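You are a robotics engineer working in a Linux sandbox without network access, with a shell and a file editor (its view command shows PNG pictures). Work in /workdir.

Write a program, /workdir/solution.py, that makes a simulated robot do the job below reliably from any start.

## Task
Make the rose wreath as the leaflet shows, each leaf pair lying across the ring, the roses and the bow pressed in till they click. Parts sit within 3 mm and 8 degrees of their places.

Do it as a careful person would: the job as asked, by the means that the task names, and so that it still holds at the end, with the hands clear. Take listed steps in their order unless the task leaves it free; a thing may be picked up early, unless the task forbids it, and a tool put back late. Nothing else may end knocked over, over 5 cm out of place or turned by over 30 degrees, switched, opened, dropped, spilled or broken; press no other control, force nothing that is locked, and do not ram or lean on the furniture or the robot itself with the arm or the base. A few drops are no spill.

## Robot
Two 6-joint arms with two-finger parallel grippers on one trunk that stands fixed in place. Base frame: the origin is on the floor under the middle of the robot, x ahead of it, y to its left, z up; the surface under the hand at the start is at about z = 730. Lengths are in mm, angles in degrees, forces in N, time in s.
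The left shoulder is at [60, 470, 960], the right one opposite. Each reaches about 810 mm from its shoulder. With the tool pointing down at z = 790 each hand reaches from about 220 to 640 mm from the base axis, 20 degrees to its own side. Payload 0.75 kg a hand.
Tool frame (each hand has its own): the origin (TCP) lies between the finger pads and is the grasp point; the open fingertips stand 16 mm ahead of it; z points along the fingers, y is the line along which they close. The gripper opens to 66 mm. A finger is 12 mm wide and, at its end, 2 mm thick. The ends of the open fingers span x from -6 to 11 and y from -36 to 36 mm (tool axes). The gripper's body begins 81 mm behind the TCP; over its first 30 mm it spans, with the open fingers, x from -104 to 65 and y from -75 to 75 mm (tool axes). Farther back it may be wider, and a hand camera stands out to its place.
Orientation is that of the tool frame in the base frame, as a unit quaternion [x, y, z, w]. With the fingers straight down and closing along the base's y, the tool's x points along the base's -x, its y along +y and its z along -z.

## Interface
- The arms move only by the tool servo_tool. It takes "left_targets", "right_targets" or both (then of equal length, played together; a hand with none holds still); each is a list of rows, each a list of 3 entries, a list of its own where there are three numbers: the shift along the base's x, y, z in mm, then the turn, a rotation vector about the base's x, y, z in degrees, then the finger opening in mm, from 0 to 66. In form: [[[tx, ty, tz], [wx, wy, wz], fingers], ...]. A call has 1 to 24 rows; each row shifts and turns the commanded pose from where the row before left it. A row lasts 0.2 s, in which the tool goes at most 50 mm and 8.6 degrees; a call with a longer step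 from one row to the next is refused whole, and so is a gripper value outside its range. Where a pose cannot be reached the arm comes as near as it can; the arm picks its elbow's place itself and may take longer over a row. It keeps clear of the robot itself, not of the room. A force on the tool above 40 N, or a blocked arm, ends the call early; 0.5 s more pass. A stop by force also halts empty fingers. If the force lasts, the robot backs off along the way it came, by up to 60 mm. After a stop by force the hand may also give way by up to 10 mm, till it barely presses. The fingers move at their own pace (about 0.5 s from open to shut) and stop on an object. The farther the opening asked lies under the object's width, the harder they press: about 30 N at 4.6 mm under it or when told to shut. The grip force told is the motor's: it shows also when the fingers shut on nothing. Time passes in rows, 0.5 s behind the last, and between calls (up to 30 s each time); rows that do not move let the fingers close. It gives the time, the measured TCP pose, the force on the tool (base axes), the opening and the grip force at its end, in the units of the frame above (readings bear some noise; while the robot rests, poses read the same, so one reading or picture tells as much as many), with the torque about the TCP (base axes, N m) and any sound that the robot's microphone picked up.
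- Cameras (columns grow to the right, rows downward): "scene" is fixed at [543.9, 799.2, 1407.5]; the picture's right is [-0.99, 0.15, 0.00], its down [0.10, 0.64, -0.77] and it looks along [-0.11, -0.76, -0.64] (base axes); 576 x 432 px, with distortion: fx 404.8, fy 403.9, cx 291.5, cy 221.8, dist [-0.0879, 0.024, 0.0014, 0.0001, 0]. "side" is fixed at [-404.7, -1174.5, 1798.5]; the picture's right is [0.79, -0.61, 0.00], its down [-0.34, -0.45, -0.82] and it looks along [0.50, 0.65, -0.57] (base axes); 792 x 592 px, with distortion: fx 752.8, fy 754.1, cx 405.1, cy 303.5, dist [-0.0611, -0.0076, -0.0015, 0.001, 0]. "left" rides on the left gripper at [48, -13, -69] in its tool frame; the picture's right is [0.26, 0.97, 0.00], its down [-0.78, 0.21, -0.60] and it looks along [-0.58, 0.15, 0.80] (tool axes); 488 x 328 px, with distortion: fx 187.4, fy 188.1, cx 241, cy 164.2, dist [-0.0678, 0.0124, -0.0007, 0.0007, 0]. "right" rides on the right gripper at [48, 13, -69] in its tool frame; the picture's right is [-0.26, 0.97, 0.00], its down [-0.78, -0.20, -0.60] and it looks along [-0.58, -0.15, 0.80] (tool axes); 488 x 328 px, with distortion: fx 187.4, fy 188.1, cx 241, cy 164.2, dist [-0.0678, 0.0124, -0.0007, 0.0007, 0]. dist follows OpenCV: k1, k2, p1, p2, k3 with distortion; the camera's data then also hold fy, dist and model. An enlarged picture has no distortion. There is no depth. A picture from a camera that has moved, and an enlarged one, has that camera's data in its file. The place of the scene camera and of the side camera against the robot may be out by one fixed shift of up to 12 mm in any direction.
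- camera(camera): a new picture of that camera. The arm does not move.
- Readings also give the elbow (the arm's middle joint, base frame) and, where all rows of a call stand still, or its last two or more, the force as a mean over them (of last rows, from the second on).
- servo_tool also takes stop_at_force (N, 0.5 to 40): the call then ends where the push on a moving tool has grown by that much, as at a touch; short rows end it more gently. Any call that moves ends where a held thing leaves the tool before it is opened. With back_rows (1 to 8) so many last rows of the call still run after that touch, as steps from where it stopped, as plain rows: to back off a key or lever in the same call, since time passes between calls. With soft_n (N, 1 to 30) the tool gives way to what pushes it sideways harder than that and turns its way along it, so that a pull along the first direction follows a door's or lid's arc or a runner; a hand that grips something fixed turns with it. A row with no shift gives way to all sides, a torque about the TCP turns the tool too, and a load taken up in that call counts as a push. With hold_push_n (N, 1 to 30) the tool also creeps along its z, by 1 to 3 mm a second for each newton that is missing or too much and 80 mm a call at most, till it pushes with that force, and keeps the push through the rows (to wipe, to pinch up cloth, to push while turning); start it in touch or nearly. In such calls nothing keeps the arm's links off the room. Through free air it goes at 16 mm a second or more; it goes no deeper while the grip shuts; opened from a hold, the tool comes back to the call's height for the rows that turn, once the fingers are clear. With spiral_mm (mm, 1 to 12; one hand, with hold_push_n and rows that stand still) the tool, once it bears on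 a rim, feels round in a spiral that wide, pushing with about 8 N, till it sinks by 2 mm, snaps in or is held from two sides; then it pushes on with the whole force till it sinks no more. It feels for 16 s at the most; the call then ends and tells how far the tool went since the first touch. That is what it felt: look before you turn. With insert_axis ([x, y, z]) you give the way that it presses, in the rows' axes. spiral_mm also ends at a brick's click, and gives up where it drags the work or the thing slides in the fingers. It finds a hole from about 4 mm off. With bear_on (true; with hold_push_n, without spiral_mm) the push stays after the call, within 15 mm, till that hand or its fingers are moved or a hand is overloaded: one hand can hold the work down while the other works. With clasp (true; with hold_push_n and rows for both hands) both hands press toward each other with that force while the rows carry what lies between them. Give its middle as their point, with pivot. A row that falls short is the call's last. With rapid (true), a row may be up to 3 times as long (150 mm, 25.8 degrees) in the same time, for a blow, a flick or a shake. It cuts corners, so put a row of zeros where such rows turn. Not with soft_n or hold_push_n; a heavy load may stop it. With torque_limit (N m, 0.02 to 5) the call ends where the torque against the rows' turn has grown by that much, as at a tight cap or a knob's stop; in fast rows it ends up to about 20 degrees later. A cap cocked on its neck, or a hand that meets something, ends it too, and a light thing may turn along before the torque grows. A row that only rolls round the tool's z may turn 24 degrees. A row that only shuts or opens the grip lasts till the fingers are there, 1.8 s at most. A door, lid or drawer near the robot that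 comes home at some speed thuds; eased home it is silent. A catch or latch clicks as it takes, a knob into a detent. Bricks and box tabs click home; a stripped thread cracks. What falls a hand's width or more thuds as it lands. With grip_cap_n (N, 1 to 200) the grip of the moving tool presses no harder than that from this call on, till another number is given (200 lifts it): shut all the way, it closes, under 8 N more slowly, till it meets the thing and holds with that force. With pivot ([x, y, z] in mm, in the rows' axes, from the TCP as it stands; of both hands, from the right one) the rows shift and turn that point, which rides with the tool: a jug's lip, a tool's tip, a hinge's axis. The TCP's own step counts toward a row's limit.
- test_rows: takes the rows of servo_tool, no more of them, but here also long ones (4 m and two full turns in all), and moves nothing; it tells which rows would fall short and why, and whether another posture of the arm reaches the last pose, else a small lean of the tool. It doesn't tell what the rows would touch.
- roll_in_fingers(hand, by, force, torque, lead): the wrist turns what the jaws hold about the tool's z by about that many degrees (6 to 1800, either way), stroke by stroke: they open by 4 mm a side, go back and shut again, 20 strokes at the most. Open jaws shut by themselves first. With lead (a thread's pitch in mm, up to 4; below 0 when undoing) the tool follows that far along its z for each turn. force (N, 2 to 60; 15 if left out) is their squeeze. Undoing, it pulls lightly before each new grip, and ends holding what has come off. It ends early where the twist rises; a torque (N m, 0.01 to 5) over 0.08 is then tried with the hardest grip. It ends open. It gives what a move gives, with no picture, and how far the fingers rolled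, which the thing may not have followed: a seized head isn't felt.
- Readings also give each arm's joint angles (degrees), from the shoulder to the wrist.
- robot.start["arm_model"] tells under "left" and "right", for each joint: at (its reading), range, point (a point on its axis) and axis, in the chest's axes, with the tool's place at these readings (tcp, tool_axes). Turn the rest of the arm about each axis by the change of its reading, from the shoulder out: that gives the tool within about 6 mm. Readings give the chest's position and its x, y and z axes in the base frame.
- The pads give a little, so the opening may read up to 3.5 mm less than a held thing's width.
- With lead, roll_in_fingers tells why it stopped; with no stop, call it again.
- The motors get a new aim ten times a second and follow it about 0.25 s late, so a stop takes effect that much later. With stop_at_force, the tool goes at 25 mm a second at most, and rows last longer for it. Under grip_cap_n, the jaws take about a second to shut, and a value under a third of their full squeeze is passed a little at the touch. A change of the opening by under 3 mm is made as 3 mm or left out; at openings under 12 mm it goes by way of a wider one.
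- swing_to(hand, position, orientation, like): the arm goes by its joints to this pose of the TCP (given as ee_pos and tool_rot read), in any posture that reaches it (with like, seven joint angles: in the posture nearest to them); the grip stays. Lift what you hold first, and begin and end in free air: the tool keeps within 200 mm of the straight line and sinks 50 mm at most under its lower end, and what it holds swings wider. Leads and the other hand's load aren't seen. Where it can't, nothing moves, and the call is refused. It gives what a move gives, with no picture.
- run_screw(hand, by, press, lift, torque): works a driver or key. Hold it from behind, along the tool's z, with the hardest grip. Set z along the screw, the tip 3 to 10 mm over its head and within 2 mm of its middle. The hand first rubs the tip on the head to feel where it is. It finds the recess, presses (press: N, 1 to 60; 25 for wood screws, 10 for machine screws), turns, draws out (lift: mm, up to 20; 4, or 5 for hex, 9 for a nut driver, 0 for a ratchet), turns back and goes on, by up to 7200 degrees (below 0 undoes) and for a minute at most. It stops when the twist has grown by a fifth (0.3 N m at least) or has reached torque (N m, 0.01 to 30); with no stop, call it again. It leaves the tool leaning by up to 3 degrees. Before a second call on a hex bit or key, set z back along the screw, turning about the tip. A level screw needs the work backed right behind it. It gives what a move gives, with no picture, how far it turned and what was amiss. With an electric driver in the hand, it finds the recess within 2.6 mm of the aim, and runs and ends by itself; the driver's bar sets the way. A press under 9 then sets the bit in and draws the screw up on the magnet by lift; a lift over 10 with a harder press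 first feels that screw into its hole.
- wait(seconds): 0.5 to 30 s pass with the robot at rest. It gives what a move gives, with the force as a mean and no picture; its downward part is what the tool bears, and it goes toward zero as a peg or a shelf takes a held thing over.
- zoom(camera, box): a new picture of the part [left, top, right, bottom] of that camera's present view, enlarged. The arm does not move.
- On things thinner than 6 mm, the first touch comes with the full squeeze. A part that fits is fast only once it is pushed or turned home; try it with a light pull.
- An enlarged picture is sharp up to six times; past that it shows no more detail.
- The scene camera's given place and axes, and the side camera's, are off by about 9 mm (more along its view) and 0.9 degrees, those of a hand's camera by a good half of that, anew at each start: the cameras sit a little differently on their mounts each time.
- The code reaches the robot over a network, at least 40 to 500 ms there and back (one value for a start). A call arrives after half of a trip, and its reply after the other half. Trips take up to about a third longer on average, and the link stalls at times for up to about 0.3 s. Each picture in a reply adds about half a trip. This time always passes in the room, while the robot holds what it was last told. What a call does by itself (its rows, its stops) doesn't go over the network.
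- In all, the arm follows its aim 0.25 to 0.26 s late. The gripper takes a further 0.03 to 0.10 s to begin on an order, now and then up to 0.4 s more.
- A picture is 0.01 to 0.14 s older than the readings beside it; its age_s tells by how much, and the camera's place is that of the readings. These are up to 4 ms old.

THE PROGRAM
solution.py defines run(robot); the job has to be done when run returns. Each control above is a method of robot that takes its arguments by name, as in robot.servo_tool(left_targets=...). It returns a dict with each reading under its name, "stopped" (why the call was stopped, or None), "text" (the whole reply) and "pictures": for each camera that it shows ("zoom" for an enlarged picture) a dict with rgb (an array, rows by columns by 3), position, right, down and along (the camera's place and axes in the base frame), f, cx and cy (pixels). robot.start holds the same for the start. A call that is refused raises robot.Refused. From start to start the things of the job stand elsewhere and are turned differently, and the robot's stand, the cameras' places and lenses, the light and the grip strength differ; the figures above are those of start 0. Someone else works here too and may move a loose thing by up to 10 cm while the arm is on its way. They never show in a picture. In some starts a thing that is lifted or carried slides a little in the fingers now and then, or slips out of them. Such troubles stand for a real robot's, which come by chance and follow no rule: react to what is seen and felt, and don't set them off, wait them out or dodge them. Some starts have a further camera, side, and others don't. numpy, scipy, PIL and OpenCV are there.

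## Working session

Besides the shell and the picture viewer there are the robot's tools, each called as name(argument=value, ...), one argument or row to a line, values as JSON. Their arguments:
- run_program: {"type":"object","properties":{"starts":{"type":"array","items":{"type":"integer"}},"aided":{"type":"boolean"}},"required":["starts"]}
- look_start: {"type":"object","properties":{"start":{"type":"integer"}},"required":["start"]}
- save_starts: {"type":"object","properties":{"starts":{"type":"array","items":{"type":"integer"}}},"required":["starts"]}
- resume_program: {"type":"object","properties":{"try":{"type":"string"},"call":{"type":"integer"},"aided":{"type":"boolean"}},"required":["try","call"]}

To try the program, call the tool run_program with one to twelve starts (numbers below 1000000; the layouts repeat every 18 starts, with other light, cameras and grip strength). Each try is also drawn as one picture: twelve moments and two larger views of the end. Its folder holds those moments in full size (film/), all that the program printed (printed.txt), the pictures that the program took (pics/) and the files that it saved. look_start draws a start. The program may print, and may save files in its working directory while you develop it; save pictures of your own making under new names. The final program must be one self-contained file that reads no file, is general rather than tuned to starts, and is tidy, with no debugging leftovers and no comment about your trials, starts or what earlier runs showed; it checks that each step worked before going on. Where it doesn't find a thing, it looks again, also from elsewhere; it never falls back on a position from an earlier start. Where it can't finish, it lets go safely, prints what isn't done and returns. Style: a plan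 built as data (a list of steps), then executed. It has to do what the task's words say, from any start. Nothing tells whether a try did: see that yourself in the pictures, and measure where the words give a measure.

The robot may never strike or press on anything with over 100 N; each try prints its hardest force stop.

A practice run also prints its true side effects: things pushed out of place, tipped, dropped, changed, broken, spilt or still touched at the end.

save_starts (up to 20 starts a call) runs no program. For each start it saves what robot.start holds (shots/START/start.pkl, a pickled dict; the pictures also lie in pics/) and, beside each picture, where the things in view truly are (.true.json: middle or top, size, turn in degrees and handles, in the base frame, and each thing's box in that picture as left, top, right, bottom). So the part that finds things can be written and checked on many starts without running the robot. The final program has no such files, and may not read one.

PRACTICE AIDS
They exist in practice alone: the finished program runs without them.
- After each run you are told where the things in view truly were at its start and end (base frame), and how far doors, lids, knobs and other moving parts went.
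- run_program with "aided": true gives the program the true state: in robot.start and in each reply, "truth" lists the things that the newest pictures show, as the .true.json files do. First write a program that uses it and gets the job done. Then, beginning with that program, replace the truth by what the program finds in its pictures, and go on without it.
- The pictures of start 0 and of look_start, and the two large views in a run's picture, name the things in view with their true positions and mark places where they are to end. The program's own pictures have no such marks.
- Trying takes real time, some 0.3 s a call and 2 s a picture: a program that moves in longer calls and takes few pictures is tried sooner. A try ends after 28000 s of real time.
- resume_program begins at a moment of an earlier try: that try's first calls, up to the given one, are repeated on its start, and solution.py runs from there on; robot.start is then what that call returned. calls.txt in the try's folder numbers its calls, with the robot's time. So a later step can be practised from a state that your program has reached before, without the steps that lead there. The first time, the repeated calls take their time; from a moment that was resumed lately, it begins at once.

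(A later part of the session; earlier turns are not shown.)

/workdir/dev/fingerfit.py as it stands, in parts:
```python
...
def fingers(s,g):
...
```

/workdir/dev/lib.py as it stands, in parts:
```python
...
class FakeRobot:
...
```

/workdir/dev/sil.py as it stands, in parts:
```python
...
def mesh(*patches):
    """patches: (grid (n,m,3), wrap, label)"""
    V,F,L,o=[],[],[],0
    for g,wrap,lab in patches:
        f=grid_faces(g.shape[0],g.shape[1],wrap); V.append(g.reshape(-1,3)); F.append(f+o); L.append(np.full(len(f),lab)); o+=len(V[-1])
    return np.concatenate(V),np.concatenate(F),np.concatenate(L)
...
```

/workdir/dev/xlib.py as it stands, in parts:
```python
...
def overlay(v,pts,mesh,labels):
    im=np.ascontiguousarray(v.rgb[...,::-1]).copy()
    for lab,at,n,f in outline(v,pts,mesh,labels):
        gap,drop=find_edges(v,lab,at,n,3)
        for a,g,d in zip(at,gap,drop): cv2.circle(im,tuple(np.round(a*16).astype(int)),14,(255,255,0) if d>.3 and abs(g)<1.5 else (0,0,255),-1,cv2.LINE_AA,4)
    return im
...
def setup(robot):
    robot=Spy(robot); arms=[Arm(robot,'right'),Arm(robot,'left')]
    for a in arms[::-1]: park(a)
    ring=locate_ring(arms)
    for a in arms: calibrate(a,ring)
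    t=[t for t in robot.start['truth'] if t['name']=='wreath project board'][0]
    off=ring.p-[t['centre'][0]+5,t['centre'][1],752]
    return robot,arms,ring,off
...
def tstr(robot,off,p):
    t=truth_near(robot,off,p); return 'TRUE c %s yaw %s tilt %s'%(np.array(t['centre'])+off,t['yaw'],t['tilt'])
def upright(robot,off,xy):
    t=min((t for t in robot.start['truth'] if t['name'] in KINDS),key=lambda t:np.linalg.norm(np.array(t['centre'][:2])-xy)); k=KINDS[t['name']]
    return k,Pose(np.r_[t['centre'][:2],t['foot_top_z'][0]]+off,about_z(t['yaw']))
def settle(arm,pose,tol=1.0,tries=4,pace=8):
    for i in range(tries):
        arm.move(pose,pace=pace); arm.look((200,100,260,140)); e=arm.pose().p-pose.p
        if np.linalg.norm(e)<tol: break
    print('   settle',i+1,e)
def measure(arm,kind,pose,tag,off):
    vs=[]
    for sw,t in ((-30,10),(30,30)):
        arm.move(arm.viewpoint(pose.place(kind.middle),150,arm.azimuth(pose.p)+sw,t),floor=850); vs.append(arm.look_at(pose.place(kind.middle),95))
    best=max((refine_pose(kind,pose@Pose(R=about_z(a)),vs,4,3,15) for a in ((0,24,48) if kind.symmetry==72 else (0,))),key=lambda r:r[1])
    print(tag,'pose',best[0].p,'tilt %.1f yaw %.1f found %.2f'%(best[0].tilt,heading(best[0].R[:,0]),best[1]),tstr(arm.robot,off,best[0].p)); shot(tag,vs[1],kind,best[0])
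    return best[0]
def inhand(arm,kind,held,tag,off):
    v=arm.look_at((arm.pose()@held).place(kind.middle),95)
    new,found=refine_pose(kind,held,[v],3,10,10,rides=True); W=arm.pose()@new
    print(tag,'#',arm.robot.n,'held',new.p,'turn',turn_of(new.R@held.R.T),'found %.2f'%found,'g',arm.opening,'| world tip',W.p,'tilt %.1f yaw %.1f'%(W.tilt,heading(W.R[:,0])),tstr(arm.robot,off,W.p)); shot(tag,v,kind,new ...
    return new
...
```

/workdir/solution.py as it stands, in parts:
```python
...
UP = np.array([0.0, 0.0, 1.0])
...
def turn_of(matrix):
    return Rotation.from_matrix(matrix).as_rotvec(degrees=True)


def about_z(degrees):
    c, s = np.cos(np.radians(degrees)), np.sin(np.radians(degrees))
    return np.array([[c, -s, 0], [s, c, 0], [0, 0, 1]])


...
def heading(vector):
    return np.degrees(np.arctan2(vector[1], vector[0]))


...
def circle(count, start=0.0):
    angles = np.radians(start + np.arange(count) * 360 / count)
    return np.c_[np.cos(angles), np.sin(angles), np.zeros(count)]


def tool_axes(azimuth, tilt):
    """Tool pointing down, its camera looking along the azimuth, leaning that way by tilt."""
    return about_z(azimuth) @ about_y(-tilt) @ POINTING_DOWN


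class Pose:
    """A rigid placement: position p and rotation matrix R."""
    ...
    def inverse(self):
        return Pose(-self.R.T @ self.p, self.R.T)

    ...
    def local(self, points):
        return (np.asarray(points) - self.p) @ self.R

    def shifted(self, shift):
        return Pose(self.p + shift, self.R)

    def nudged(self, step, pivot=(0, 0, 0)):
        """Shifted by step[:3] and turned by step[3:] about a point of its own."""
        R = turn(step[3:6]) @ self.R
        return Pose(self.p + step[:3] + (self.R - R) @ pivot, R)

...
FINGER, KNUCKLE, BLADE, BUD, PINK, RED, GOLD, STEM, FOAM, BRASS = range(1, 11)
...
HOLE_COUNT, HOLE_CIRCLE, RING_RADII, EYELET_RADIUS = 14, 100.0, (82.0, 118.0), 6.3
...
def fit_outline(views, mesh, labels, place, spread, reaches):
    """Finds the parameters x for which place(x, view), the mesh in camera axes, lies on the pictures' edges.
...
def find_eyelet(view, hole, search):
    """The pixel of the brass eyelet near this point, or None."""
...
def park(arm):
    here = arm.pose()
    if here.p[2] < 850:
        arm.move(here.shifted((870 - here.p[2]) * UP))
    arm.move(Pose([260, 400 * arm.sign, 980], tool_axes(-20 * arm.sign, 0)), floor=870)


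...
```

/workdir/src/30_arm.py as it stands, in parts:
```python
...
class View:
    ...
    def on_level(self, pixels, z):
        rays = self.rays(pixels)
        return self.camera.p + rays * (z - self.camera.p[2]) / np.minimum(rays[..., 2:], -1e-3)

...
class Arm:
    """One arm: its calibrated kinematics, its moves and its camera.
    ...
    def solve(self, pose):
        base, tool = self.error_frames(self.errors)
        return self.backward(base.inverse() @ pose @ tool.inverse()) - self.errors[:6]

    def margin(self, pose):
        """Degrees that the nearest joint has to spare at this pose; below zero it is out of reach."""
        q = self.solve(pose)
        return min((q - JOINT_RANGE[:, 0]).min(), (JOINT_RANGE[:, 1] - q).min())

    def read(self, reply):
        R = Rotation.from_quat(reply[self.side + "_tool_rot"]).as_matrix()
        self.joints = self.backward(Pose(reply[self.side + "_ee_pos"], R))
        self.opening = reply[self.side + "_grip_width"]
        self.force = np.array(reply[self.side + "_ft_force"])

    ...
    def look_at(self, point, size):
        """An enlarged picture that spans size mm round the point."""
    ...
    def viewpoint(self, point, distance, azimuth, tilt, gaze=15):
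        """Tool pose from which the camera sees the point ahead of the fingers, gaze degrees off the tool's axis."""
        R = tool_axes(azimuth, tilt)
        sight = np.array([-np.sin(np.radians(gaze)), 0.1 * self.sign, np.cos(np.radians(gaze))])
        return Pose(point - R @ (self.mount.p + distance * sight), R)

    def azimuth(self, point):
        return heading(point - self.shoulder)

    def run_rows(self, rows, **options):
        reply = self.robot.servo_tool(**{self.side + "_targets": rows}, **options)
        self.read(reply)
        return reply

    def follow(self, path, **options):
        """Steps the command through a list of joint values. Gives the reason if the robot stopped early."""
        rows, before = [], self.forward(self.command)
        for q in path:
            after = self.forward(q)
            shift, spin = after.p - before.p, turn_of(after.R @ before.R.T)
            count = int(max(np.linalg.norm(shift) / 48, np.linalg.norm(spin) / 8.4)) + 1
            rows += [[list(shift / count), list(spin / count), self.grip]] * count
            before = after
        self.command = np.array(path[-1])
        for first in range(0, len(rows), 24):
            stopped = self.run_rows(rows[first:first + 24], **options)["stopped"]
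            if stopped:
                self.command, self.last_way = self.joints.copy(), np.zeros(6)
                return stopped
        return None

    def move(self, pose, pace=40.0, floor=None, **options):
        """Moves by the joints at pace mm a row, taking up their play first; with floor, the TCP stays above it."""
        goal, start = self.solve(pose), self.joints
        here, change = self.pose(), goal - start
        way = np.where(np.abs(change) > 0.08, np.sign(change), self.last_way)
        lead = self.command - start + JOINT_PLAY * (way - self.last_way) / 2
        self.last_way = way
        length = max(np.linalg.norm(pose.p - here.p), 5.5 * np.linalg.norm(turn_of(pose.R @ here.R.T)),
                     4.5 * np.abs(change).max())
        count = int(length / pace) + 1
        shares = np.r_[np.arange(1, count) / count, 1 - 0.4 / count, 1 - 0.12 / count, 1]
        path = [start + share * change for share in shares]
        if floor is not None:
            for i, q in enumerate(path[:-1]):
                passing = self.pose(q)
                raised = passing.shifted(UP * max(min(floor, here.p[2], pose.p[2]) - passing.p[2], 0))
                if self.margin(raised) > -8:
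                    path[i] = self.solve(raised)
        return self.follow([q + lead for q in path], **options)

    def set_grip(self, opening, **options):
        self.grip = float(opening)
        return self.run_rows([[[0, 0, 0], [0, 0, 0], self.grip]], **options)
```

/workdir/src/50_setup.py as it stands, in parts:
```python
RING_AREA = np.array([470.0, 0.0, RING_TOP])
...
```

```bash
cd /workdir; cat runs/011_start0/printed.txt | head -120; cat dev/mont.py dev/lib.py; R=runs/011_start0; python dev/mont.py tmp/m1.png 3 1 $R/o074_open.png $R/o076_shut.png $R/o078_lifted.png $R/o111_open.png $R/o113_shut.png $R/o115_lifted.png $R/o158_open.png $R/o160_shut.png $R/o162_lifted.png $R/o199_open.png $R/o201_shut.png $R/o203_lifted.png
```

```text
ring [array([469.7,   9.9, 752. ]), array([449.4,  11.1, 752. ])] 1.426274330811566 [array([1., 1., 1.], dtype=float32), array([1., 1., 1.], dtype=float32)]
right fingers 0.92 [11, 3, 7, 3, 11, 3, 5] miss 0.09
right fingers 0.92 [11, 5, 8, 4, 11, 4, 3, 9] miss 0.11
[-1.1 -0.3  0.7  2.4  0.9  1.  -3.2 10.3  0.3  0.1 -0.   0.7  0.3  0.5  0.2  0.1] [-9.3  0.6  4.6]
left fingers 0.89 [8, 7, 8, 5, 12, 3, 8, 4] miss 0.13
left fingers 0.89 [8, 8, 9, 5, 12, 5, 7, 8] miss 0.14
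[ -1.1   0.3   0.2   3.7  -2.    2.2 -14.9   7.6  -2.3   0.3  -0.4   0.9   0.2  -0.    0.3  -0.1] [ 3.3 -3.2 -5.7]
calls 64
leaf pose [ 463.9 -214.7  738.1] tilt 1.1 yaw -89.6 found 0.94 TRUE c [ 463.5 -214.5  755. ] yaw -90.0 tilt 0
   settle 1 [-0.   1.3  1.3]
   settle 1 [-1.1  0.4  0.2]
open # 74 held [ 2.7 -0.4 38. ] turn [-1.3  0.4  0.4] found 0.87 g 30.0 | world tip [ 462.9 -214.6  738.3] tilt 0.3 yaw -90.0 TRUE c [ 463.5 -214.5  755. ] yaw -90.0 tilt 0
   width 6.0 force 30.0
shut # 76 held [ 0.  13.6 30.2] turn [-46.1  -9.9  -3.6] found 0.65 g 6.0 | world tip [ 448.8 -212.3  746. ] tilt 47.4 yaw -90.6 TRUE c [ 463.5 -214.5  756. ] yaw -90.0 tilt 0
lifted # 78 held [ 0.5 15.2 26.3] turn [-1.5 -3.2 -2.5] found 0.81 g 6.0 | world tip [ 448.2 -212.7  794.6] tilt 49.6 yaw -88.6 TRUE c [ 464.5 -214.5  800. ] yaw -90.0 tilt 0
over # 80 held [ 1.  16.  22.9] turn [ 0.4 -1.3 -0.3] found 0.80 g 6.0 | world tip [430.8 -79.3 803.2] tilt 1.9 yaw -99.1 TRUE c [440.5 -83.5 817. ] yaw -111.0 tilt 48
   settle 1 [-0.9 -1.3 -1.1]
   settle 1 [-0.   0.1 -0.4]
near # 85 held [ 1.3 16.3 21. ] turn [-1.2 -4.5 -1.2] found 0.82 g 6.0 | world tip [435.7 -86.3 756.5] tilt 2.8 yaw -99.4 TRUE c [446.5 -91.5 769. ] yaw -116.0 tilt 49
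   hole [437.3 -87.  752. ] F [-1.7 -4.3  1.2]
down # 87 held [ 1.6 16.2 20.4] turn [-0.6 -4.4 -0.5] found 0.77 g 6.0 | world tip [435.6 -84.7 752. ] tilt 5.8 yaw -95.2 TRUE c [446.5 -89.5 764. ] yaw -115.0 tilt 49
   F [-0.8  0.3  0.9]
down # 89 held [ 1.7 16.3 19.8] turn [-0.5 -0.2 -0.1] found 0.77 g 6.0 | world tip [436.2 -85.7 751.2] tilt 5.5 yaw -95.2 TRUE c [447.5 -90.5 763. ] yaw -115.0 tilt 50
   F [-2.2 -2.   2.7]
down # 91 held [ 2.7 16.4 19.5] turn [ 1.1 -0.9 -2.8] found 0.76 g 6.0 | world tip [436.8 -84.7 750.5] tilt 4.3 yaw -92.5 TRUE c [448.5 -89.5 762. ] yaw -116.0 tilt 51
   F [-1.7 -0.3  7.3]
down # 93 held [ 4.4 16.  18.5] turn [ 2.5 -5.1 -6.1] found 0.71 g 6.4 | world tip [436.3 -83.3 748.4] tilt 2.5 yaw -83.9 TRUE c [449.5 -87.5 761. ] yaw -118.0 tilt 59
   F [-1.  -1.3 14. ]
placed pose [435.4 -88.2 743.8] tilt 12.0 yaw -113.5 found 0.25 TRUE c [440.5 -94.5 761. ] yaw -121.0 tilt 65
leaf pose [ 520.1 -221.   738.2] tilt 1.2 yaw -90.2 found 0.87 TRUE c [ 519.5 -220.5  755. ] yaw -90.0 tilt 0
   settle 1 [-1.3  0.3  0.9]
   settle 2 [-0.5 -0.1  0.3]
open # 111 held [ 2.3  0.1 36.3] turn [-0.2  0.3 -0.1] found 0.92 g 30.0 | world tip [ 519.3 -221.   738.2] tilt 0.9 yaw -90.1 TRUE c [ 519.5 -220.5  755. ] yaw -90.0 tilt 0
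   width 6.9 force 29.3
shut # 113 held [-2.1 -3.  35. ] turn [  3.4 -12.    6.6] found 0.32 g 6.9 | world tip [ 525.  -221.2  739.3] tilt 13.2 yaw -96.5 TRUE c [ 519.5 -220.5  756. ] yaw -91.0 tilt 0
lifted # 115 held [-1.6 -2.4 34.8] turn [-2.2  1.9 -0.1] found 0.32 g 6.2 | world tip [ 525.6 -220.2  782.9] tilt 10.4 yaw -96.7 TRUE c [ 520.5 -219.5  799. ] yaw -91.0 tilt 0
over # 117 held [-1.9 -1.6 35.1] turn [-0.2 -3.  -2.2] found 0.35 g 6.2 | world tip [368.3 -34.4 803.1] tilt 3.3 yaw 27.5 TRUE c [369.5 -36.5 819. ] yaw 32.0 tilt 12
   settle 2 [-0.9  0.7 -0.6]
   settle 4 [1.2 1.5 0.9]
near # 130 held [-2.2 -0.5 34.8] turn [-3.2 -2.5 -2. ] found 0.34 g 6.2 | world tip [369.9 -32.2 757.2] tilt 4.3 yaw 26.6 TRUE c [370.5 -34.5 773. ] yaw 30.0 tilt 14
   hole [369.4 -32.9 752. ] F [-0.7 -0.4 -2.9]
down # 132 held [-2.3  0.1 34.5] turn [-2.3 -1.  -0.8] found 0.34 g 6.2 | world tip [366.9 -33.5 752.6] tilt 6.8 yaw 27.1 TRUE c [368.5 -34.5 768. ] yaw 30.0 tilt 14
   F [1.2 1.5 3.5]
down # 134 held [-0.6 10.7 32.6] turn [-30.8   6.2  -8.4] found 0.70 g 6.2 | world tip [366.8 -42.7 755.2] tilt 37.9 yaw 20.6 TRUE c [369.5 -33.5 768. ] yaw 31.0 tilt 14
   F [-5.3 -5.7  9.8]
down # 136 held [ 1.1 11.  32.8] turn [-1.9 -1.1 -3.7] found 0.67 g 6.5 | world tip [369.9 -41.1 754.6] tilt 39.7 yaw 23.1 TRUE c [370.5 -32.5 768. ] yaw 30.0 tilt 15
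   F [-3.  -2.1 19.3]
down # 138 held [-0.8  7.9 34.4] turn [11.9 -3.4  1.2] found 0.77 g 7.2 | world tip [371.1 -37.2 751. ] tilt 27.3 yaw 28.9 TRUE c [372.5 -31.5 768. ] yaw 33.0 tilt 13
   F [-5.  -4.5 28.7]
placed pose [373.1 -24.6 742.8] tilt 1.3 yaw 28.2 found 0.14 TRUE c [376.5 -26.5 758. ] yaw 47.0 tilt 90
rose pose [350.5 279.9 738.6] tilt 0.7 yaw -86.9 found 0.87 TRUE c [350.5 279.5 759. ] yaw -90.0 tilt 0
   settle 2 [-0.1  1.   0.3]
   settle 1 [-0.1 -0.1 -0.7]
open # 158 held [ 2.5  0.4 39.2] turn [ 0.4  0.6 -0.3] found 0.86 g 62.0 | world tip [350.2 280.2 738.7] tilt 0.2 yaw -86.5 TRUE c [350.5 279.5 759. ] yaw -90.0 tilt 0
   width 24.3 force 28.0
shut # 160 held [ -3.8 -10.6  40.9] turn [22.6 -3.5 -9.2] found 0.46 g 24.3 | world tip [348.1 266.3 736.4] tilt 22.8 yaw -74.9 TRUE c [349.5 278.5 759. ] yaw -91.0 tilt 4
lifted # 162 held [ -6.5 -15.3  38.4] turn [12.8 -8.1  3.1] found 0.53 g 24.2 | world tip [348.3 261.  786.4] tilt 37.2 yaw -76.2 TRUE c [349.5 278.5 806. ] yaw -92.0 tilt 4
over # 164 held [ -6.8 -14.9  39.1] turn [-0.4  0.2  0.1] found 0.54 g 24.2 | world tip [397.3  92.7 791.1] tilt 0.6 yaw -91.8 TRUE c [395.5  95.5 818. ] yaw -98.0 tilt 42
   settle 2 [-1.1  1.  -0.7]
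   settle 4 [-0.9  0.4 -1. ]
near # 177 held [ -6.8 -16.1  38.1] turn [ 2.3 -2.3  2.4] found 0.54 g 24.2 | world tip [395.2  88.  755. ] tilt 2.9 yaw -94.2 TRUE c [393.5  92.5 782. ] yaw -98.0 tilt 41
   hole [397.2  88.7 752. ] F [-2.7  4.7  1.3]
   # 178 stopped: stopped in row 3 (left hand): it sank and bears again, or is held from two sides; the commanded pose is now the measured one | the left tool went since the first touch: [0.6, 0.0, -9.8] / stopped in row 3 (left hand): it sank and bears again, or is held from two sides; the commanded pose is now the measured one
pushed # 179 held [-11.2 -17.2  31. ] turn [  5.6 -23.5   7.7] found 0.44 g 19.0 | world tip [398.1  80.3 735.3] tilt 18.6 yaw -114.9 TRUE c [396.5  91.5 765. ] yaw -81.0 tilt 74
   F [-1.3  2.7  0.5]
placed pose [393.6  90.3 741.4] tilt 6.8 yaw -83.7 found 0.26 TRUE c [398.5  98.5 764. ] yaw -84.0 tilt 57
rose pose [350.9 360.8 737.9] tilt 1.1 yaw -86.7 found 0.84 TRUE c [350.5 359.5 759. ] yaw -90.0 tilt 0
   settle 3 [-1.5 -1.  -0.6]
   settle 1 [ 0.7  1.2 -0.1]
open # 199 held [ 2.9 -1.7 35.4] turn [1.1 0.3 0.8] found 0.85 g 62.0 | world tip [350.4 360.3 738.4] tilt 0.3 yaw -87.5 TRUE c [350.5 359.5 759. ] yaw -90.0 tilt 0
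   width 24.8 force 27.5
shut # 201 held [ -1.1 -11.5  36.3] turn [17.5 -1.9 -8.5] found 0.42 g 24.8 | world tip [350.3 349.4 737.3] tilt 17.7 yaw -77.8 TRUE c [350.5 359.5 759. ] yaw -90.0 tilt 3
lifted # 203 held [ -4.1 -13.2  37.3] turn [11.8 -0.2 -6.8] found 0.56 g 24.2 | world tip [351.4 348.1 784.6] tilt 29.4 yaw -68.5 TRUE c [348.5 360.5 808. ] yaw -90.0 tilt 3
over # 205 held [ -4.9 -14.2  36.8] turn [ 4.2 -1.3  0.3] found 0.57 g 24.2 | world tip [474.2 117.1 799. ] tilt 4.7 yaw -88.2 TRUE c [471.5 119.5 825. ] yaw -105.0 tilt 26
   settle 4 [-256.2  212.7  -36.2]
   settle 4 [ 39.2 -47.4 103. ]
near # 254 held [ -4.2 -16.2  34. ] turn [ 3.5  1.7 -0.3] found 0.50 g 23.3 | world tip [541.3  55.4 869.4] tilt 33.9 yaw -96.7 TRUE c [524.5  58.5 887. ] yaw -95.0 tilt 48
   hole [481.8 108.  752. ] F [ 4.2 -5.3 -1.2]
pushed # 256 held [ -2.3 -19.9  28.9] turn [5.1 0.6 5.7] found 0.48 g 20.4 | world tip [532.1  53.  817. ] tilt 27.5 yaw -101.1 TRUE c [517.5  55.5 836. ] yaw -105.0 tilt 33
   F [ 3.8 -5.7 -1.3]
placed pose [481.8 108.  739. ] tilt 0.0 yaw -88.5 found 0.00 TRUE c [543.5 137.5 748. ] yaw -163.0 tilt 56



..............................................................................................................................................................................................................................................................................................................................................................................................................................................................................................................................................................................................................................................................................................................................................................................................................................................................................................................................................................................................................................................................................................................................................................................................................................................................................................................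..............................................................................................................................................................................................................................................................................................................................................................................................................................................................................................................................................................................................................................................................
import sys,cv2,numpy as np
def mont(files,out,cols=3,scale=1.0):
    ims=[]
    for f in files:
        im=cv2.imread(f) if isinstance(f,str) else f
        if scale!=1: im=cv2.resize(im,None,fx=scale,fy=scale,interpolation=cv2.INTER_AREA if scale<1 else cv2.INTER_CUBIC)
        im=im.copy()
        if isinstance(f,str): cv2.putText(im,f.split('/')[-1][:-4],(3,14),0,0.5,(0,255,255),1)
        ims.append(im)
    h=max(i.shape[0] for i in ims); w=max(i.shape[1] for i in ims)
    rows=(len(ims)+cols-1)//cols
    M=np.zeros((rows*h,cols*w,3),np.uint8)
    for k,im in enumerate(ims):
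        M[k//cols*h:k//cols*h+im.shape[0],k%cols*w:k%cols*w+im.shape[1]]=im
    cv2.imwrite(out,M)
if __name__=='__main__':
    mont(sys.argv[4:],sys.argv[1],int(sys.argv[2]),float(sys.argv[3]))
import glob,sys,pickle
sys.path.insert(0,'/workdir/dev')
from mont import mont
for f in sorted(glob.glob('/workdir/src/*.py')): exec(compile(open(f).read(),f,'exec'))
np.set_printoptions(suppress=True,linewidth=200,precision=2)
class FakeArm:
    pass
def mkview(d):
    v=View.__new__(View); v.arm=FakeArm(); v.arm.colour_gain=d['gain']; v.arm.side=d['side']; v.rgb=d['rgb']; v.f=d['f']; v.centre=d['centre']; v.camera=Pose(*d['cam']); v.scores={}; v.finger_mask=d['hidden']; v.opening=d.get('opening',66)
    return v
def overlay(v,pts,mesh,labels,crop=None):
    im=np.ascontiguousarray(v.rgb[...,::-1]).copy()
    for lab,at,n,f in outline(v,pts,mesh,labels):
        gap,drop=find_edges(v,lab,at,n,3)
        for a,g,d in zip(at,gap,drop): cv2.circle(im,tuple(np.round(a*16).astype(int)),14,(255,255,0) if d>.3 and abs(g)<1.5 else (0,0,255),-1,cv2.LINE_AA,4)
    return im
class FakeRobot:
    def __init__(s,start): s.start=start
def views006():
    st,log=pickle.load(open('/workdir/runs/006_start0/log.pkl','rb')); o=pickle.load(open('/workdir/runs/010_start0/out.pkl','rb'))
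    arms={}
    for h in ('left','right'):
        a=arms[h]=Arm(FakeRobot(st),h); a.errors,p,R,a.colour_gain=o['cal'][h]; a.mount=Pose(p,R)
    out=[]
    for i,(name,k,r,last,dt) in enumerate(log):
        if name!='zoom': continue
        a=arms[k['camera']]; pic=r['pictures']['zoom']; a.read(last)
        R=Rotation.from_matrix(np.array([pic[k] for k in ("right","down","along")]).T).as_matrix()
        a.joints=a.backward(Pose(pic['position'],R)@MOUNTS[a.side].inverse()); v=View(a,pic); v.i=i; out.append(v)
    return out,np.array(o['ring'][0])-[469,0,752]
```

View /workdir/tmp/m1.png

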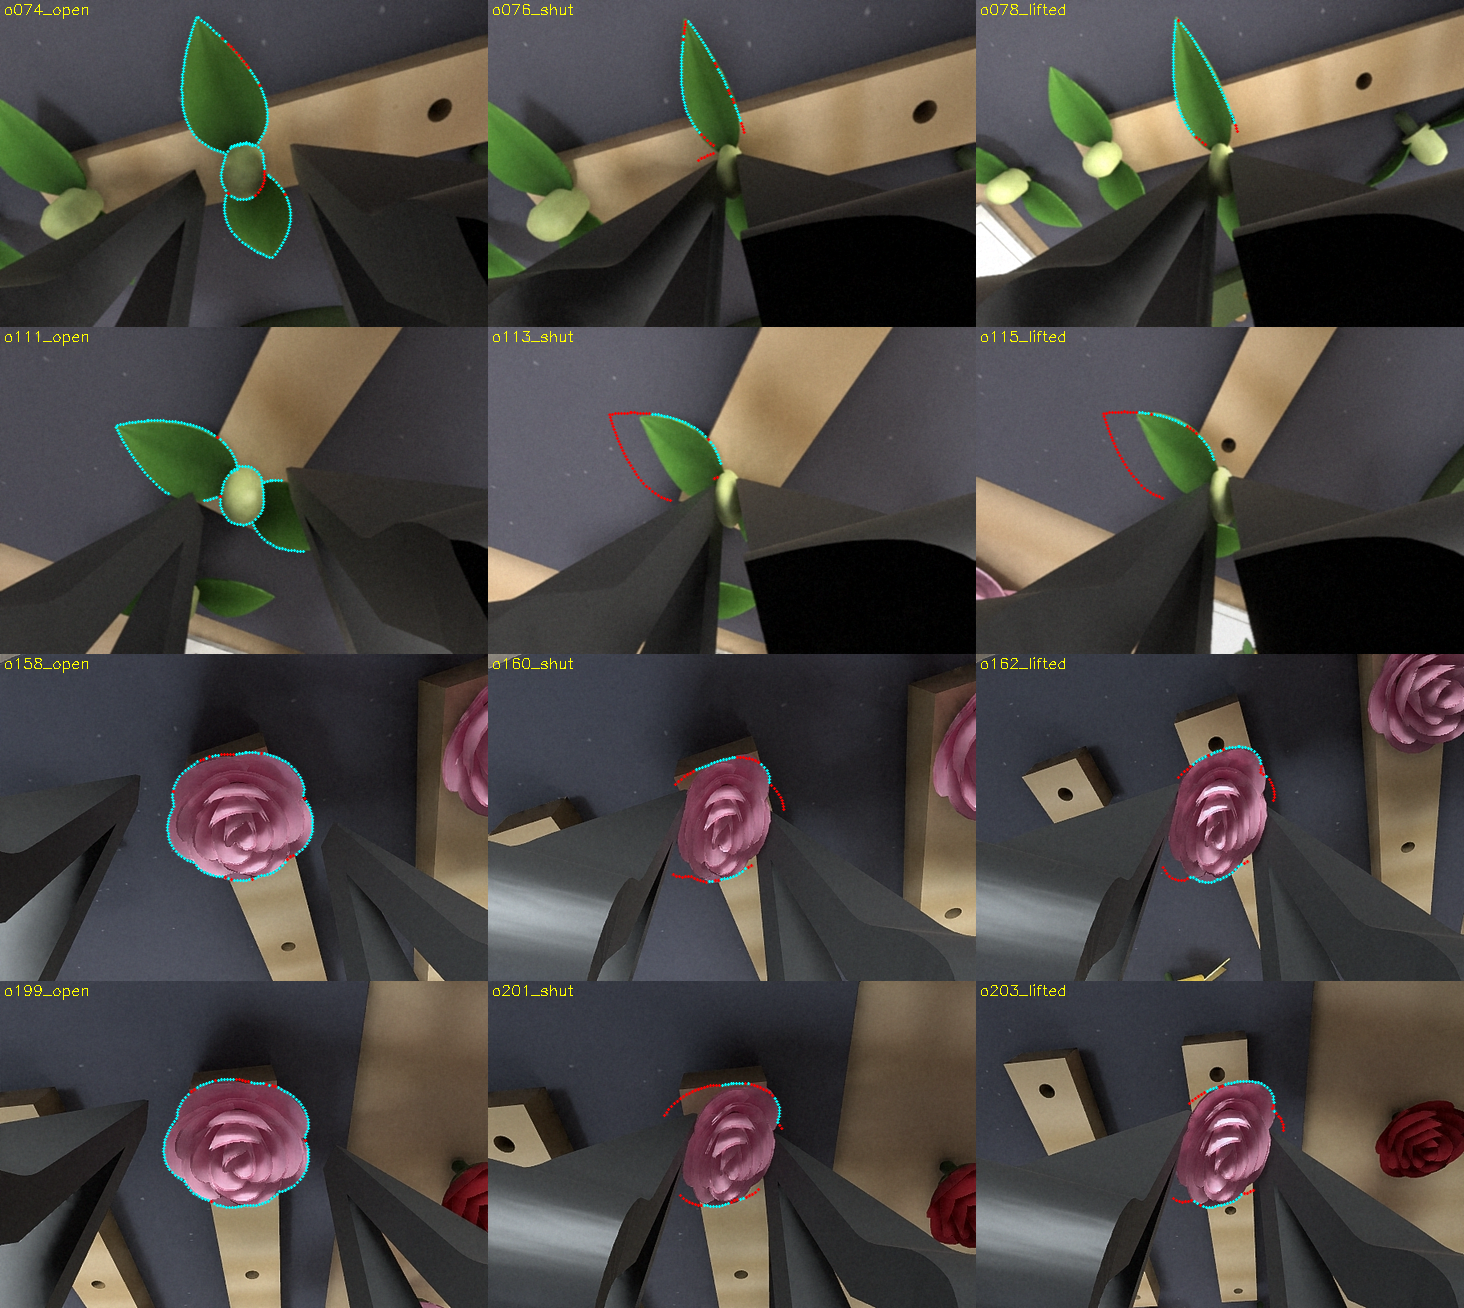

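```bash
cd /workdir; cat >> src/25_parts.py <<'EOF'
def squeezed(kind, held, squash):
    """A held part's vertices in the tool's frame; the foam narrows between the fingers."""
    points, middle = held.place(kind.mesh.vertices), held.place(kind.middle)
    points[:, 1] = middle[1] + (points[:, 1] - middle[1]) * squash
    return points


def refine_hold(kind, held, squash, view, spread, reaches=(24, 16, 10, 6, 4, 3)):
    """Fits a held part's pose in the tool's frame and its squash to a picture. Gives both and the share found."""
    def place(x, _):
        return view.arm.mount.local(squeezed(kind, held.nudged(x, kind.middle), squash + x[6] / 20))

    x, _, found = fit_outline([view], kind.mesh, kind.colours + (STEM,), place, spread, reaches)
    return held.nudged(x, kind.middle), squash + x[6] / 20, found


EOF
python - <<'EOF'
import re
s=open('/workdir/dev/xlib.py').read()
i=s.index('def inhand'); 
s=s[:i]+'''def inhand(arm,kind,held,tag,off,sq=None):
    v=arm.look_at((arm.pose()@held).place(kind.middle),95)
    if sq is None: sq=getattr(arm,'sq',1.0)
    new,sq,found=refine_hold(kind,held,sq,v,[2,1.5,2,3,6,3,2]); W=arm.pose()@new; arm.sq=sq
    print(tag,'#',arm.robot.n,'held',new.p,'turn',turn_of(new.R@held.R.T),'sq %.2f f %.2f'%(sq,found),'g',arm.opening,'| tip',W.p,'mid',W.place(kind.middle),'tilt %.1f yaw %.1f'%(W.tilt,heading(W.R[:,0])),tstr(arm.robot,off,W.p))
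    cv2.imwrite('o%03d_%s.png'%(arm.robot.n,tag),overlay(v,arm.mount.local(squeezed(kind,new,sq)),kind.mesh,kind.colours+(STEM,)))
    return new
def grasp(arm,kind,pose,az,tilt,height,opening,off,caps,width,back=0):
    R=tool_axes(az,tilt); G=Pose(pose.place(height*UP)-R@[2.5,0,16-back],R)
    arm.grip=opening; arm.move(G.shifted(60*UP),floor=850); settle(arm,G.shifted(25*UP),2); settle(arm,G,1.5,3)
    held=inhand(arm,kind,arm.pose().inverse()@pose,'open',off,1.0)
    for c in caps:
        arm.grip=0; r=arm.run_rows([[[0,0,0],[0,0,0],0]]*8,grip_cap_n=c); print('   cap',c,'width',arm.opening,'force',r[arm.side+'_gripper_force'])
        held=inhand(arm,kind,held,'shut',off,min(1,(arm.opening+1.5)/width))
    arm.move(arm.pose().shifted(45*UP),pace=10)
    return inhand(arm,kind,held,'lifted',off)
def see_hole(arm,hole,T):
    arm.move(T.shifted(45*UP+T.R@[28,0,0]),floor=850); v=arm.look_at(hole,130); px=find_eyelet(v,hole,12)
    cv2.imwrite('o%03d_hole.png'%arm.robot.n,v.rgb[...,::-1])
    if px is None: print('   no eyelet'); return hole
    h=v.on_level(px,752.); print('   hole',h,h-hole); return h
'''
open('/workdir/dev/xlib.py','w').write(s)
s=open('/workdir/src/30_arm.py').read()
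s=s.replace('''        self.read(reply)
        return reply
''','''        self.read(reply)
        if reply["stopped"]:
            self.command, self.last_way = self.joints.copy(), np.zeros(6)
        return reply
''').replace('''            if stopped:
                self.command, self.last_way = self.joints.copy(), np.zeros(6)
                return stopped''','''            if stopped:
                return stopped''').replace('''        goal, start = self.solve(pose), self.joints
''','''        if self.margin(pose) < -3:
            return "out of reach"
        goal, start = self.solve(pose), self.joints
''')
open('/workdir/src/30_arm.py','w').write(s)
EOF
cat > dev/x3.py <<'EOF'
def run(robot):
    robot,(R,L),ring,off=setup(robot); holes=ring.place(HOLE_CIRCLE*circle(14))
    print('calls',robot.n)
    for xy,k,phi,height,caps in (((473,-225),10,0,22,(3,6,10)),((535,-225),8,45,21,(10,))):
        arm=R; kind,pose=upright(robot,off,xy); pose=measure(arm,kind,pose,'leaf',off)
        held=grasp(arm,kind,pose,90-phi,0,height,30,off,caps,13)
        goals=[Pose(holes[k],about_z(k*360/14+a)) for a in (0,180)]; goal=max(goals,key=lambda g:arm.margin(g@held.inverse()))
        goal=Pose(see_hole(arm,holes[k],goal@held.inverse()),goal.R); held=inhand(arm,kind,held,'over',off); T=goal@held.inverse()
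        settle(arm,T.shifted(14*UP),2); settle(arm,T.shifted(4*UP),1,pace=3); held=inhand(arm,kind,held,'near',off); print('   F',arm.force)
        for i in range(4):
            arm.move(T.shifted((-2-5*i)*UP),pace=3); held=inhand(arm,kind,held,'down',off); print('   F',arm.force)
            if (arm.pose()@held).p[2]<740: break
        arm.set_grip(30); arm.move(arm.pose().shifted(50*UP),pace=10)
        measure(arm,kind,goal.shifted(-13*UP),'placed',off); arm.grip=66
    park(R); arm=L
    for xy,k,height,caps in (((364,275),5,24,(3,6,10,15)),((364,355),3,20,(20,))):
        kind,pose=upright(robot,off,xy); pose=measure(arm,kind,pose,'rose',off)
        held=grasp(arm,kind,pose,arm.azimuth(pose.p),0,height,62,off,caps,42)
        W=arm.pose()@held; goal=Pose(holes[k],about_z(heading(W.R[:,0])+arm.azimuth(holes[k])-arm.azimuth(pose.p)))
        goal=Pose(see_hole(arm,holes[k],goal@held.inverse()),goal.R); held=inhand(arm,kind,held,'over',off); T=goal@held.inverse()
        settle(arm,T.shifted(14*UP),2); settle(arm,T.shifted(4*UP),1,pace=3); held=inhand(arm,kind,held,'near',off); print('   F',arm.force)
        if k==5:
            for i in range(5):
                arm.move(T.shifted((-2-4*i)*UP),pace=3); held=inhand(arm,kind,held,'down',off); print('   F',arm.force)
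        else:
            arm.run_rows([[[0,0,0],[0,0,0],0]]*3,hold_push_n=20,spiral_mm=5,insert_axis=[0,0,-1]); held=inhand(arm,kind,held,'pushed',off); print('   F',arm.force)
        arm.set_grip(62); arm.move(arm.pose().shifted(50*UP),pace=10)
        measure(arm,kind,goal.shifted(-13*UP),'placed',off); arm.grip=66
    park(L)
EOF
cat src/*.py dev/xlib.py dev/x3.py > solution.py
```

```text
(no output)
```

run_program(
  starts=[0],
  aided=true,
)

```text
start 0: the program crashed; ended at 9 s after 12 calls; force stops 0; side effects: none; picture: runs/012_start0/film.png
truly, at the start (base frame, mm): leaf pair middle [381.0, -189.0, 745.0], turned 33.0 degrees; leaf pair middle [593.0, -223.0, 752.0], turned 122.0 degrees; leaf pair middle [473.0, -225.0, 755.0], turned -90.0 degrees; leaf pair middle [535.0, -225.0, 755.0], turned -90.0 degrees; leaf pair middle [378.0, -376.0, 752.0], turned 96.0 degrees; leaf pair middle [496.0, -418.0, 746.0], turned -13.0 degrees; leaf pair middle [548.0, -360.0, 752.0], turned 12.0 degrees; ribbon bow middle [541.0, 198.0, 747.0], turned 152.0 degrees; pink rose middle [364.0, 355.0, 759.0], turned -90.0 degrees; red rose middle [578.0, 372.0, 756.0], turned -16.0 degrees; pink rose middle [499.0, 444.0, 750.0], turned -116.0 degrees; pink rose middle [364.0, 275.0, 759.0], turned -90.0 degrees; red rose middle [401.0, 448.0, 750.0], turned 36.0 degrees; pink rose middle [578.0, 276.0, 756.0], turned 130.0 degrees; wreath ring middle [483.0, 0.0, 744.0], turned -90.0 degrees; wreath project board middle [464.0, 0.0, 741.0], turned -90.0 degrees
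truly, at the end (base frame, mm): leaf pair middle [381.0, -189.0, 745.0], turned 33.0 degrees; leaf pair middle [593.0, -223.0, 752.0], turned 122.0 degrees; leaf pair middle [473.0, -225.0, 755.0], turned -90.0 degrees; leaf pair middle [535.0, -225.0, 755.0], turned -90.0 degrees; leaf pair middle [378.0, -376.0, 752.0], turned 96.0 degrees; leaf pair middle [496.0, -418.0, 746.0], turned -13.0 degrees; leaf pair middle [548.0, -360.0, 752.0], turned 12.0 degrees; ribbon bow middle [541.0, 198.0, 747.0], turned 152.0 degrees; pink rose middle [364.0, 355.0, 759.0], turned -90.0 degrees; red rose middle [578.0, 372.0, 756.0], turned -16.0 degrees; pink rose middle [499.0, 444.0, 750.0], turned -116.0 degrees; pink rose middle [364.0, 275.0, 759.0], turned -90.0 degrees; red rose middle [401.0, 448.0, 750.0], turned 36.0 degrees; pink rose middle [578.0, 276.0, 756.0], turned 130.0 degrees

  File "<frozen runpy>", line 88, in _run_code
  File "solution.py", line 802, in run
    robot,(R,L),ring,off=setup(robot); holes=ring.place(HOLE_CIRCLE*circle(14))
                         ~~~~~^^^^^^^
  File "solution.py", line 756, in setup
    for a in arms: calibrate(a,ring)
                   ~~~~~~~~~^^^^^^^^
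  File "solution.py", line 722, in calibrate
    miss = calibrate_joints(arm, sightings)
  File "solution.py", line 649, in calibrate_joints
    x = least_squares(lambda y: np.r_[misses(y) * weight, y], x, max_nfev=8).x
        ~~~~~~~~~~~~~^^^^^^^^^^^^^^^^^^^^^^^^^^^^^^^^^^^^^^^^^^^^^^^^^^^^^^^
    return func(*args, **kwargs)
    vector_fun = VectorFunction(
        fun_wrapped,
    ...<6 lines>...
        workers=workers
    )
    self._update_fun()
    ~~~~~~~~~~~~~~~~^^
    self.f = self.fun_wrapped(xp_copy(self.x))
             ~~~~~~~~~~~~~~~~^^^^^^^^^^^^^^^^^
    return np.atleast_1d(self.fun(x))
                         ~~~~~~~~^^^
    return self.f(x, *self.args, **self.kwargs)
           ~~~~~~^^^^^^^^^^^^^^^^^^^^^^^^^^^^^^
  File "solution.py", line 649, in <lambda>
    x = least_squares(lambda y: np.r_[misses(y) * weight, y], x, max_nfev=8).x
                                      ~~~~~~^^^
  File "solution.py", line 644, in misses
    return np.concatenate(parts)
           ~~~~~~~~~~~~~~^^^^^^^
ValueError: need at least one array to concatenate
```

```bash
cd /workdir; cat runs/012_start0/calls.txt | cut -c1-150; head -5 runs/012_start0/printed.txt; cat > dev/t.py <<'EOF'
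from lib import *
st=pickle.load(open('/workdir/shots/0/start.pkl','rb'))
for h in ('left','right'):
    a=Arm(FakeRobot(st),h); print(a.joints, st['arm_model'][h]['range'])
    for P in (Pose([260,400*a.sign,980],tool_axes(-20*a.sign,0)),a.viewpoint(RING_AREA,400,0,15)):
        print(a.solve(P),a.margin(P))
EOF
cd dev; python t.py
```

```text
1 2.4 s servo_tool
2 5.2 s servo_tool
3 5.2 s zoom
4 5.3 s zoom
5 5.4 s zoom
6 6.6 s servo_tool
7 6.7 s zoom
8 6.8 s zoom
9 6.8 s zoom
10 8.0 s servo_tool
11 9.4 s servo_tool
12 9.4 s zoom
ring [] 0.0 [array([1., 1., 1.], dtype=float32), array([1., 1., 1.], dtype=float32)]
numpy/_core/fromnumeric.py:3860: RuntimeWarning: Mean of empty slice.
  return _methods._mean(a, axis=axis, dtype=dtype,
numpy/_core/_methods.py:144: RuntimeWarning: invalid value encountered in scalar divide
  ret = ret.dtype.type(ret / rcount)
[-51.03  23.63  64.2    0.03  93.48 -50.91] [[-175.0, 175.0], [-104.0, 70.0], [0.0, 0.0], [2.0, 178.0], [-175.0, 175.0], [-105.0, 126.0], [-175.0, 175.0]]
[-19.32 -14.83 119.49   0.    75.33   0.68] 30.506456727890807
[-65.91  63.07   0.    14.57 110.08 -60.06] -14.0
[60.71 28.73 56.24 -0.01 96.21 60.36] [[-175.0, 175.0], [-104.0, 70.0], [0.0, 0.0], [2.0, 178.0], [-175.0, 175.0], [-105.0, 126.0], [-175.0, 175.0]]
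[ 19.26 -14.84 119.5    0.    75.34  -0.74] 30.49641542153718
[ 65.9   63.06   0.   -14.57 110.09  60.05] -14.0
```

```bash
cd /workdir; sed -i 's/if self.margin(pose) < -3:/if self.margin(pose) < -3 and pose.p[2] < 900:/' src/30_arm.py; cat src/*.py dev/xlib.py dev/x3.py > solution.py; echo "
_run=run
def run(robot):
    import contextlib
    with open('log.txt','w') as f, contextlib.redirect_stdout(f): _run(robot)
" > dev/quiet.py; cat dev/quiet.py >> solution.py
```

```text
(no output)
```

run_program(
  starts=[0],
  aided=true,
)

```text
start 0: the program ran to its end; ended at 304 s after 248 calls; force stops 0; side effects: none; picture: runs/013_start0/film.png
truly, at the start (base frame, mm): leaf pair middle [381.0, -189.0, 745.0], turned 33.0 degrees; leaf pair middle [593.0, -223.0, 752.0], turned 122.0 degrees; leaf pair middle [473.0, -225.0, 755.0], turned -90.0 degrees; leaf pair middle [535.0, -225.0, 755.0], turned -90.0 degrees; leaf pair middle [378.0, -376.0, 752.0], turned 96.0 degrees; leaf pair middle [496.0, -418.0, 746.0], turned -13.0 degrees; leaf pair middle [548.0, -360.0, 752.0], turned 12.0 degrees; ribbon bow middle [541.0, 198.0, 747.0], turned 152.0 degrees; pink rose middle [364.0, 355.0, 759.0], turned -90.0 degrees; red rose middle [578.0, 372.0, 756.0], turned -16.0 degrees; pink rose middle [499.0, 444.0, 750.0], turned -116.0 degrees; pink rose middle [364.0, 275.0, 759.0], turned -90.0 degrees; red rose middle [401.0, 448.0, 750.0], turned 36.0 degrees; pink rose middle [578.0, 276.0, 756.0], turned 130.0 degrees; wreath ring middle [483.0, 0.0, 744.0], turned -90.0 degrees; wreath project board middle [464.0, 0.0, 741.0], turned -90.0 degrees
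truly, at the end (base frame, mm): leaf pair middle [381.0, -189.0, 745.0], turned 33.0 degrees; leaf pair middle [593.0, -223.0, 752.0], turned 122.0 degrees; leaf pair middle [447.0, -99.0, 755.0], turned -105.0 degrees; leaf pair middle [379.0, -45.0, 755.0], turned 32.0 degrees; leaf pair middle [378.0, -376.0, 752.0], turned 96.0 degrees; leaf pair middle [496.0, -418.0, 746.0], turned -13.0 degrees; leaf pair middle [548.0, -360.0, 752.0], turned 12.0 degrees; ribbon bow middle [541.0, 198.0, 747.0], turned 152.0 degrees; pink rose middle [492.0, 95.0, 759.0], turned -110.0 degrees; red rose middle [577.0, 372.0, 756.0], turned -16.0 degrees; pink rose middle [499.0, 444.0, 750.0], turned -116.0 degrees; pink rose middle [407.0, 76.0, 760.0], turned -109.0 degrees; red rose middle [401.0, 448.0, 750.0], turned 36.0 degrees; pink rose middle [578.0, 275.0, 756.0], turned 130.0 degrees
```

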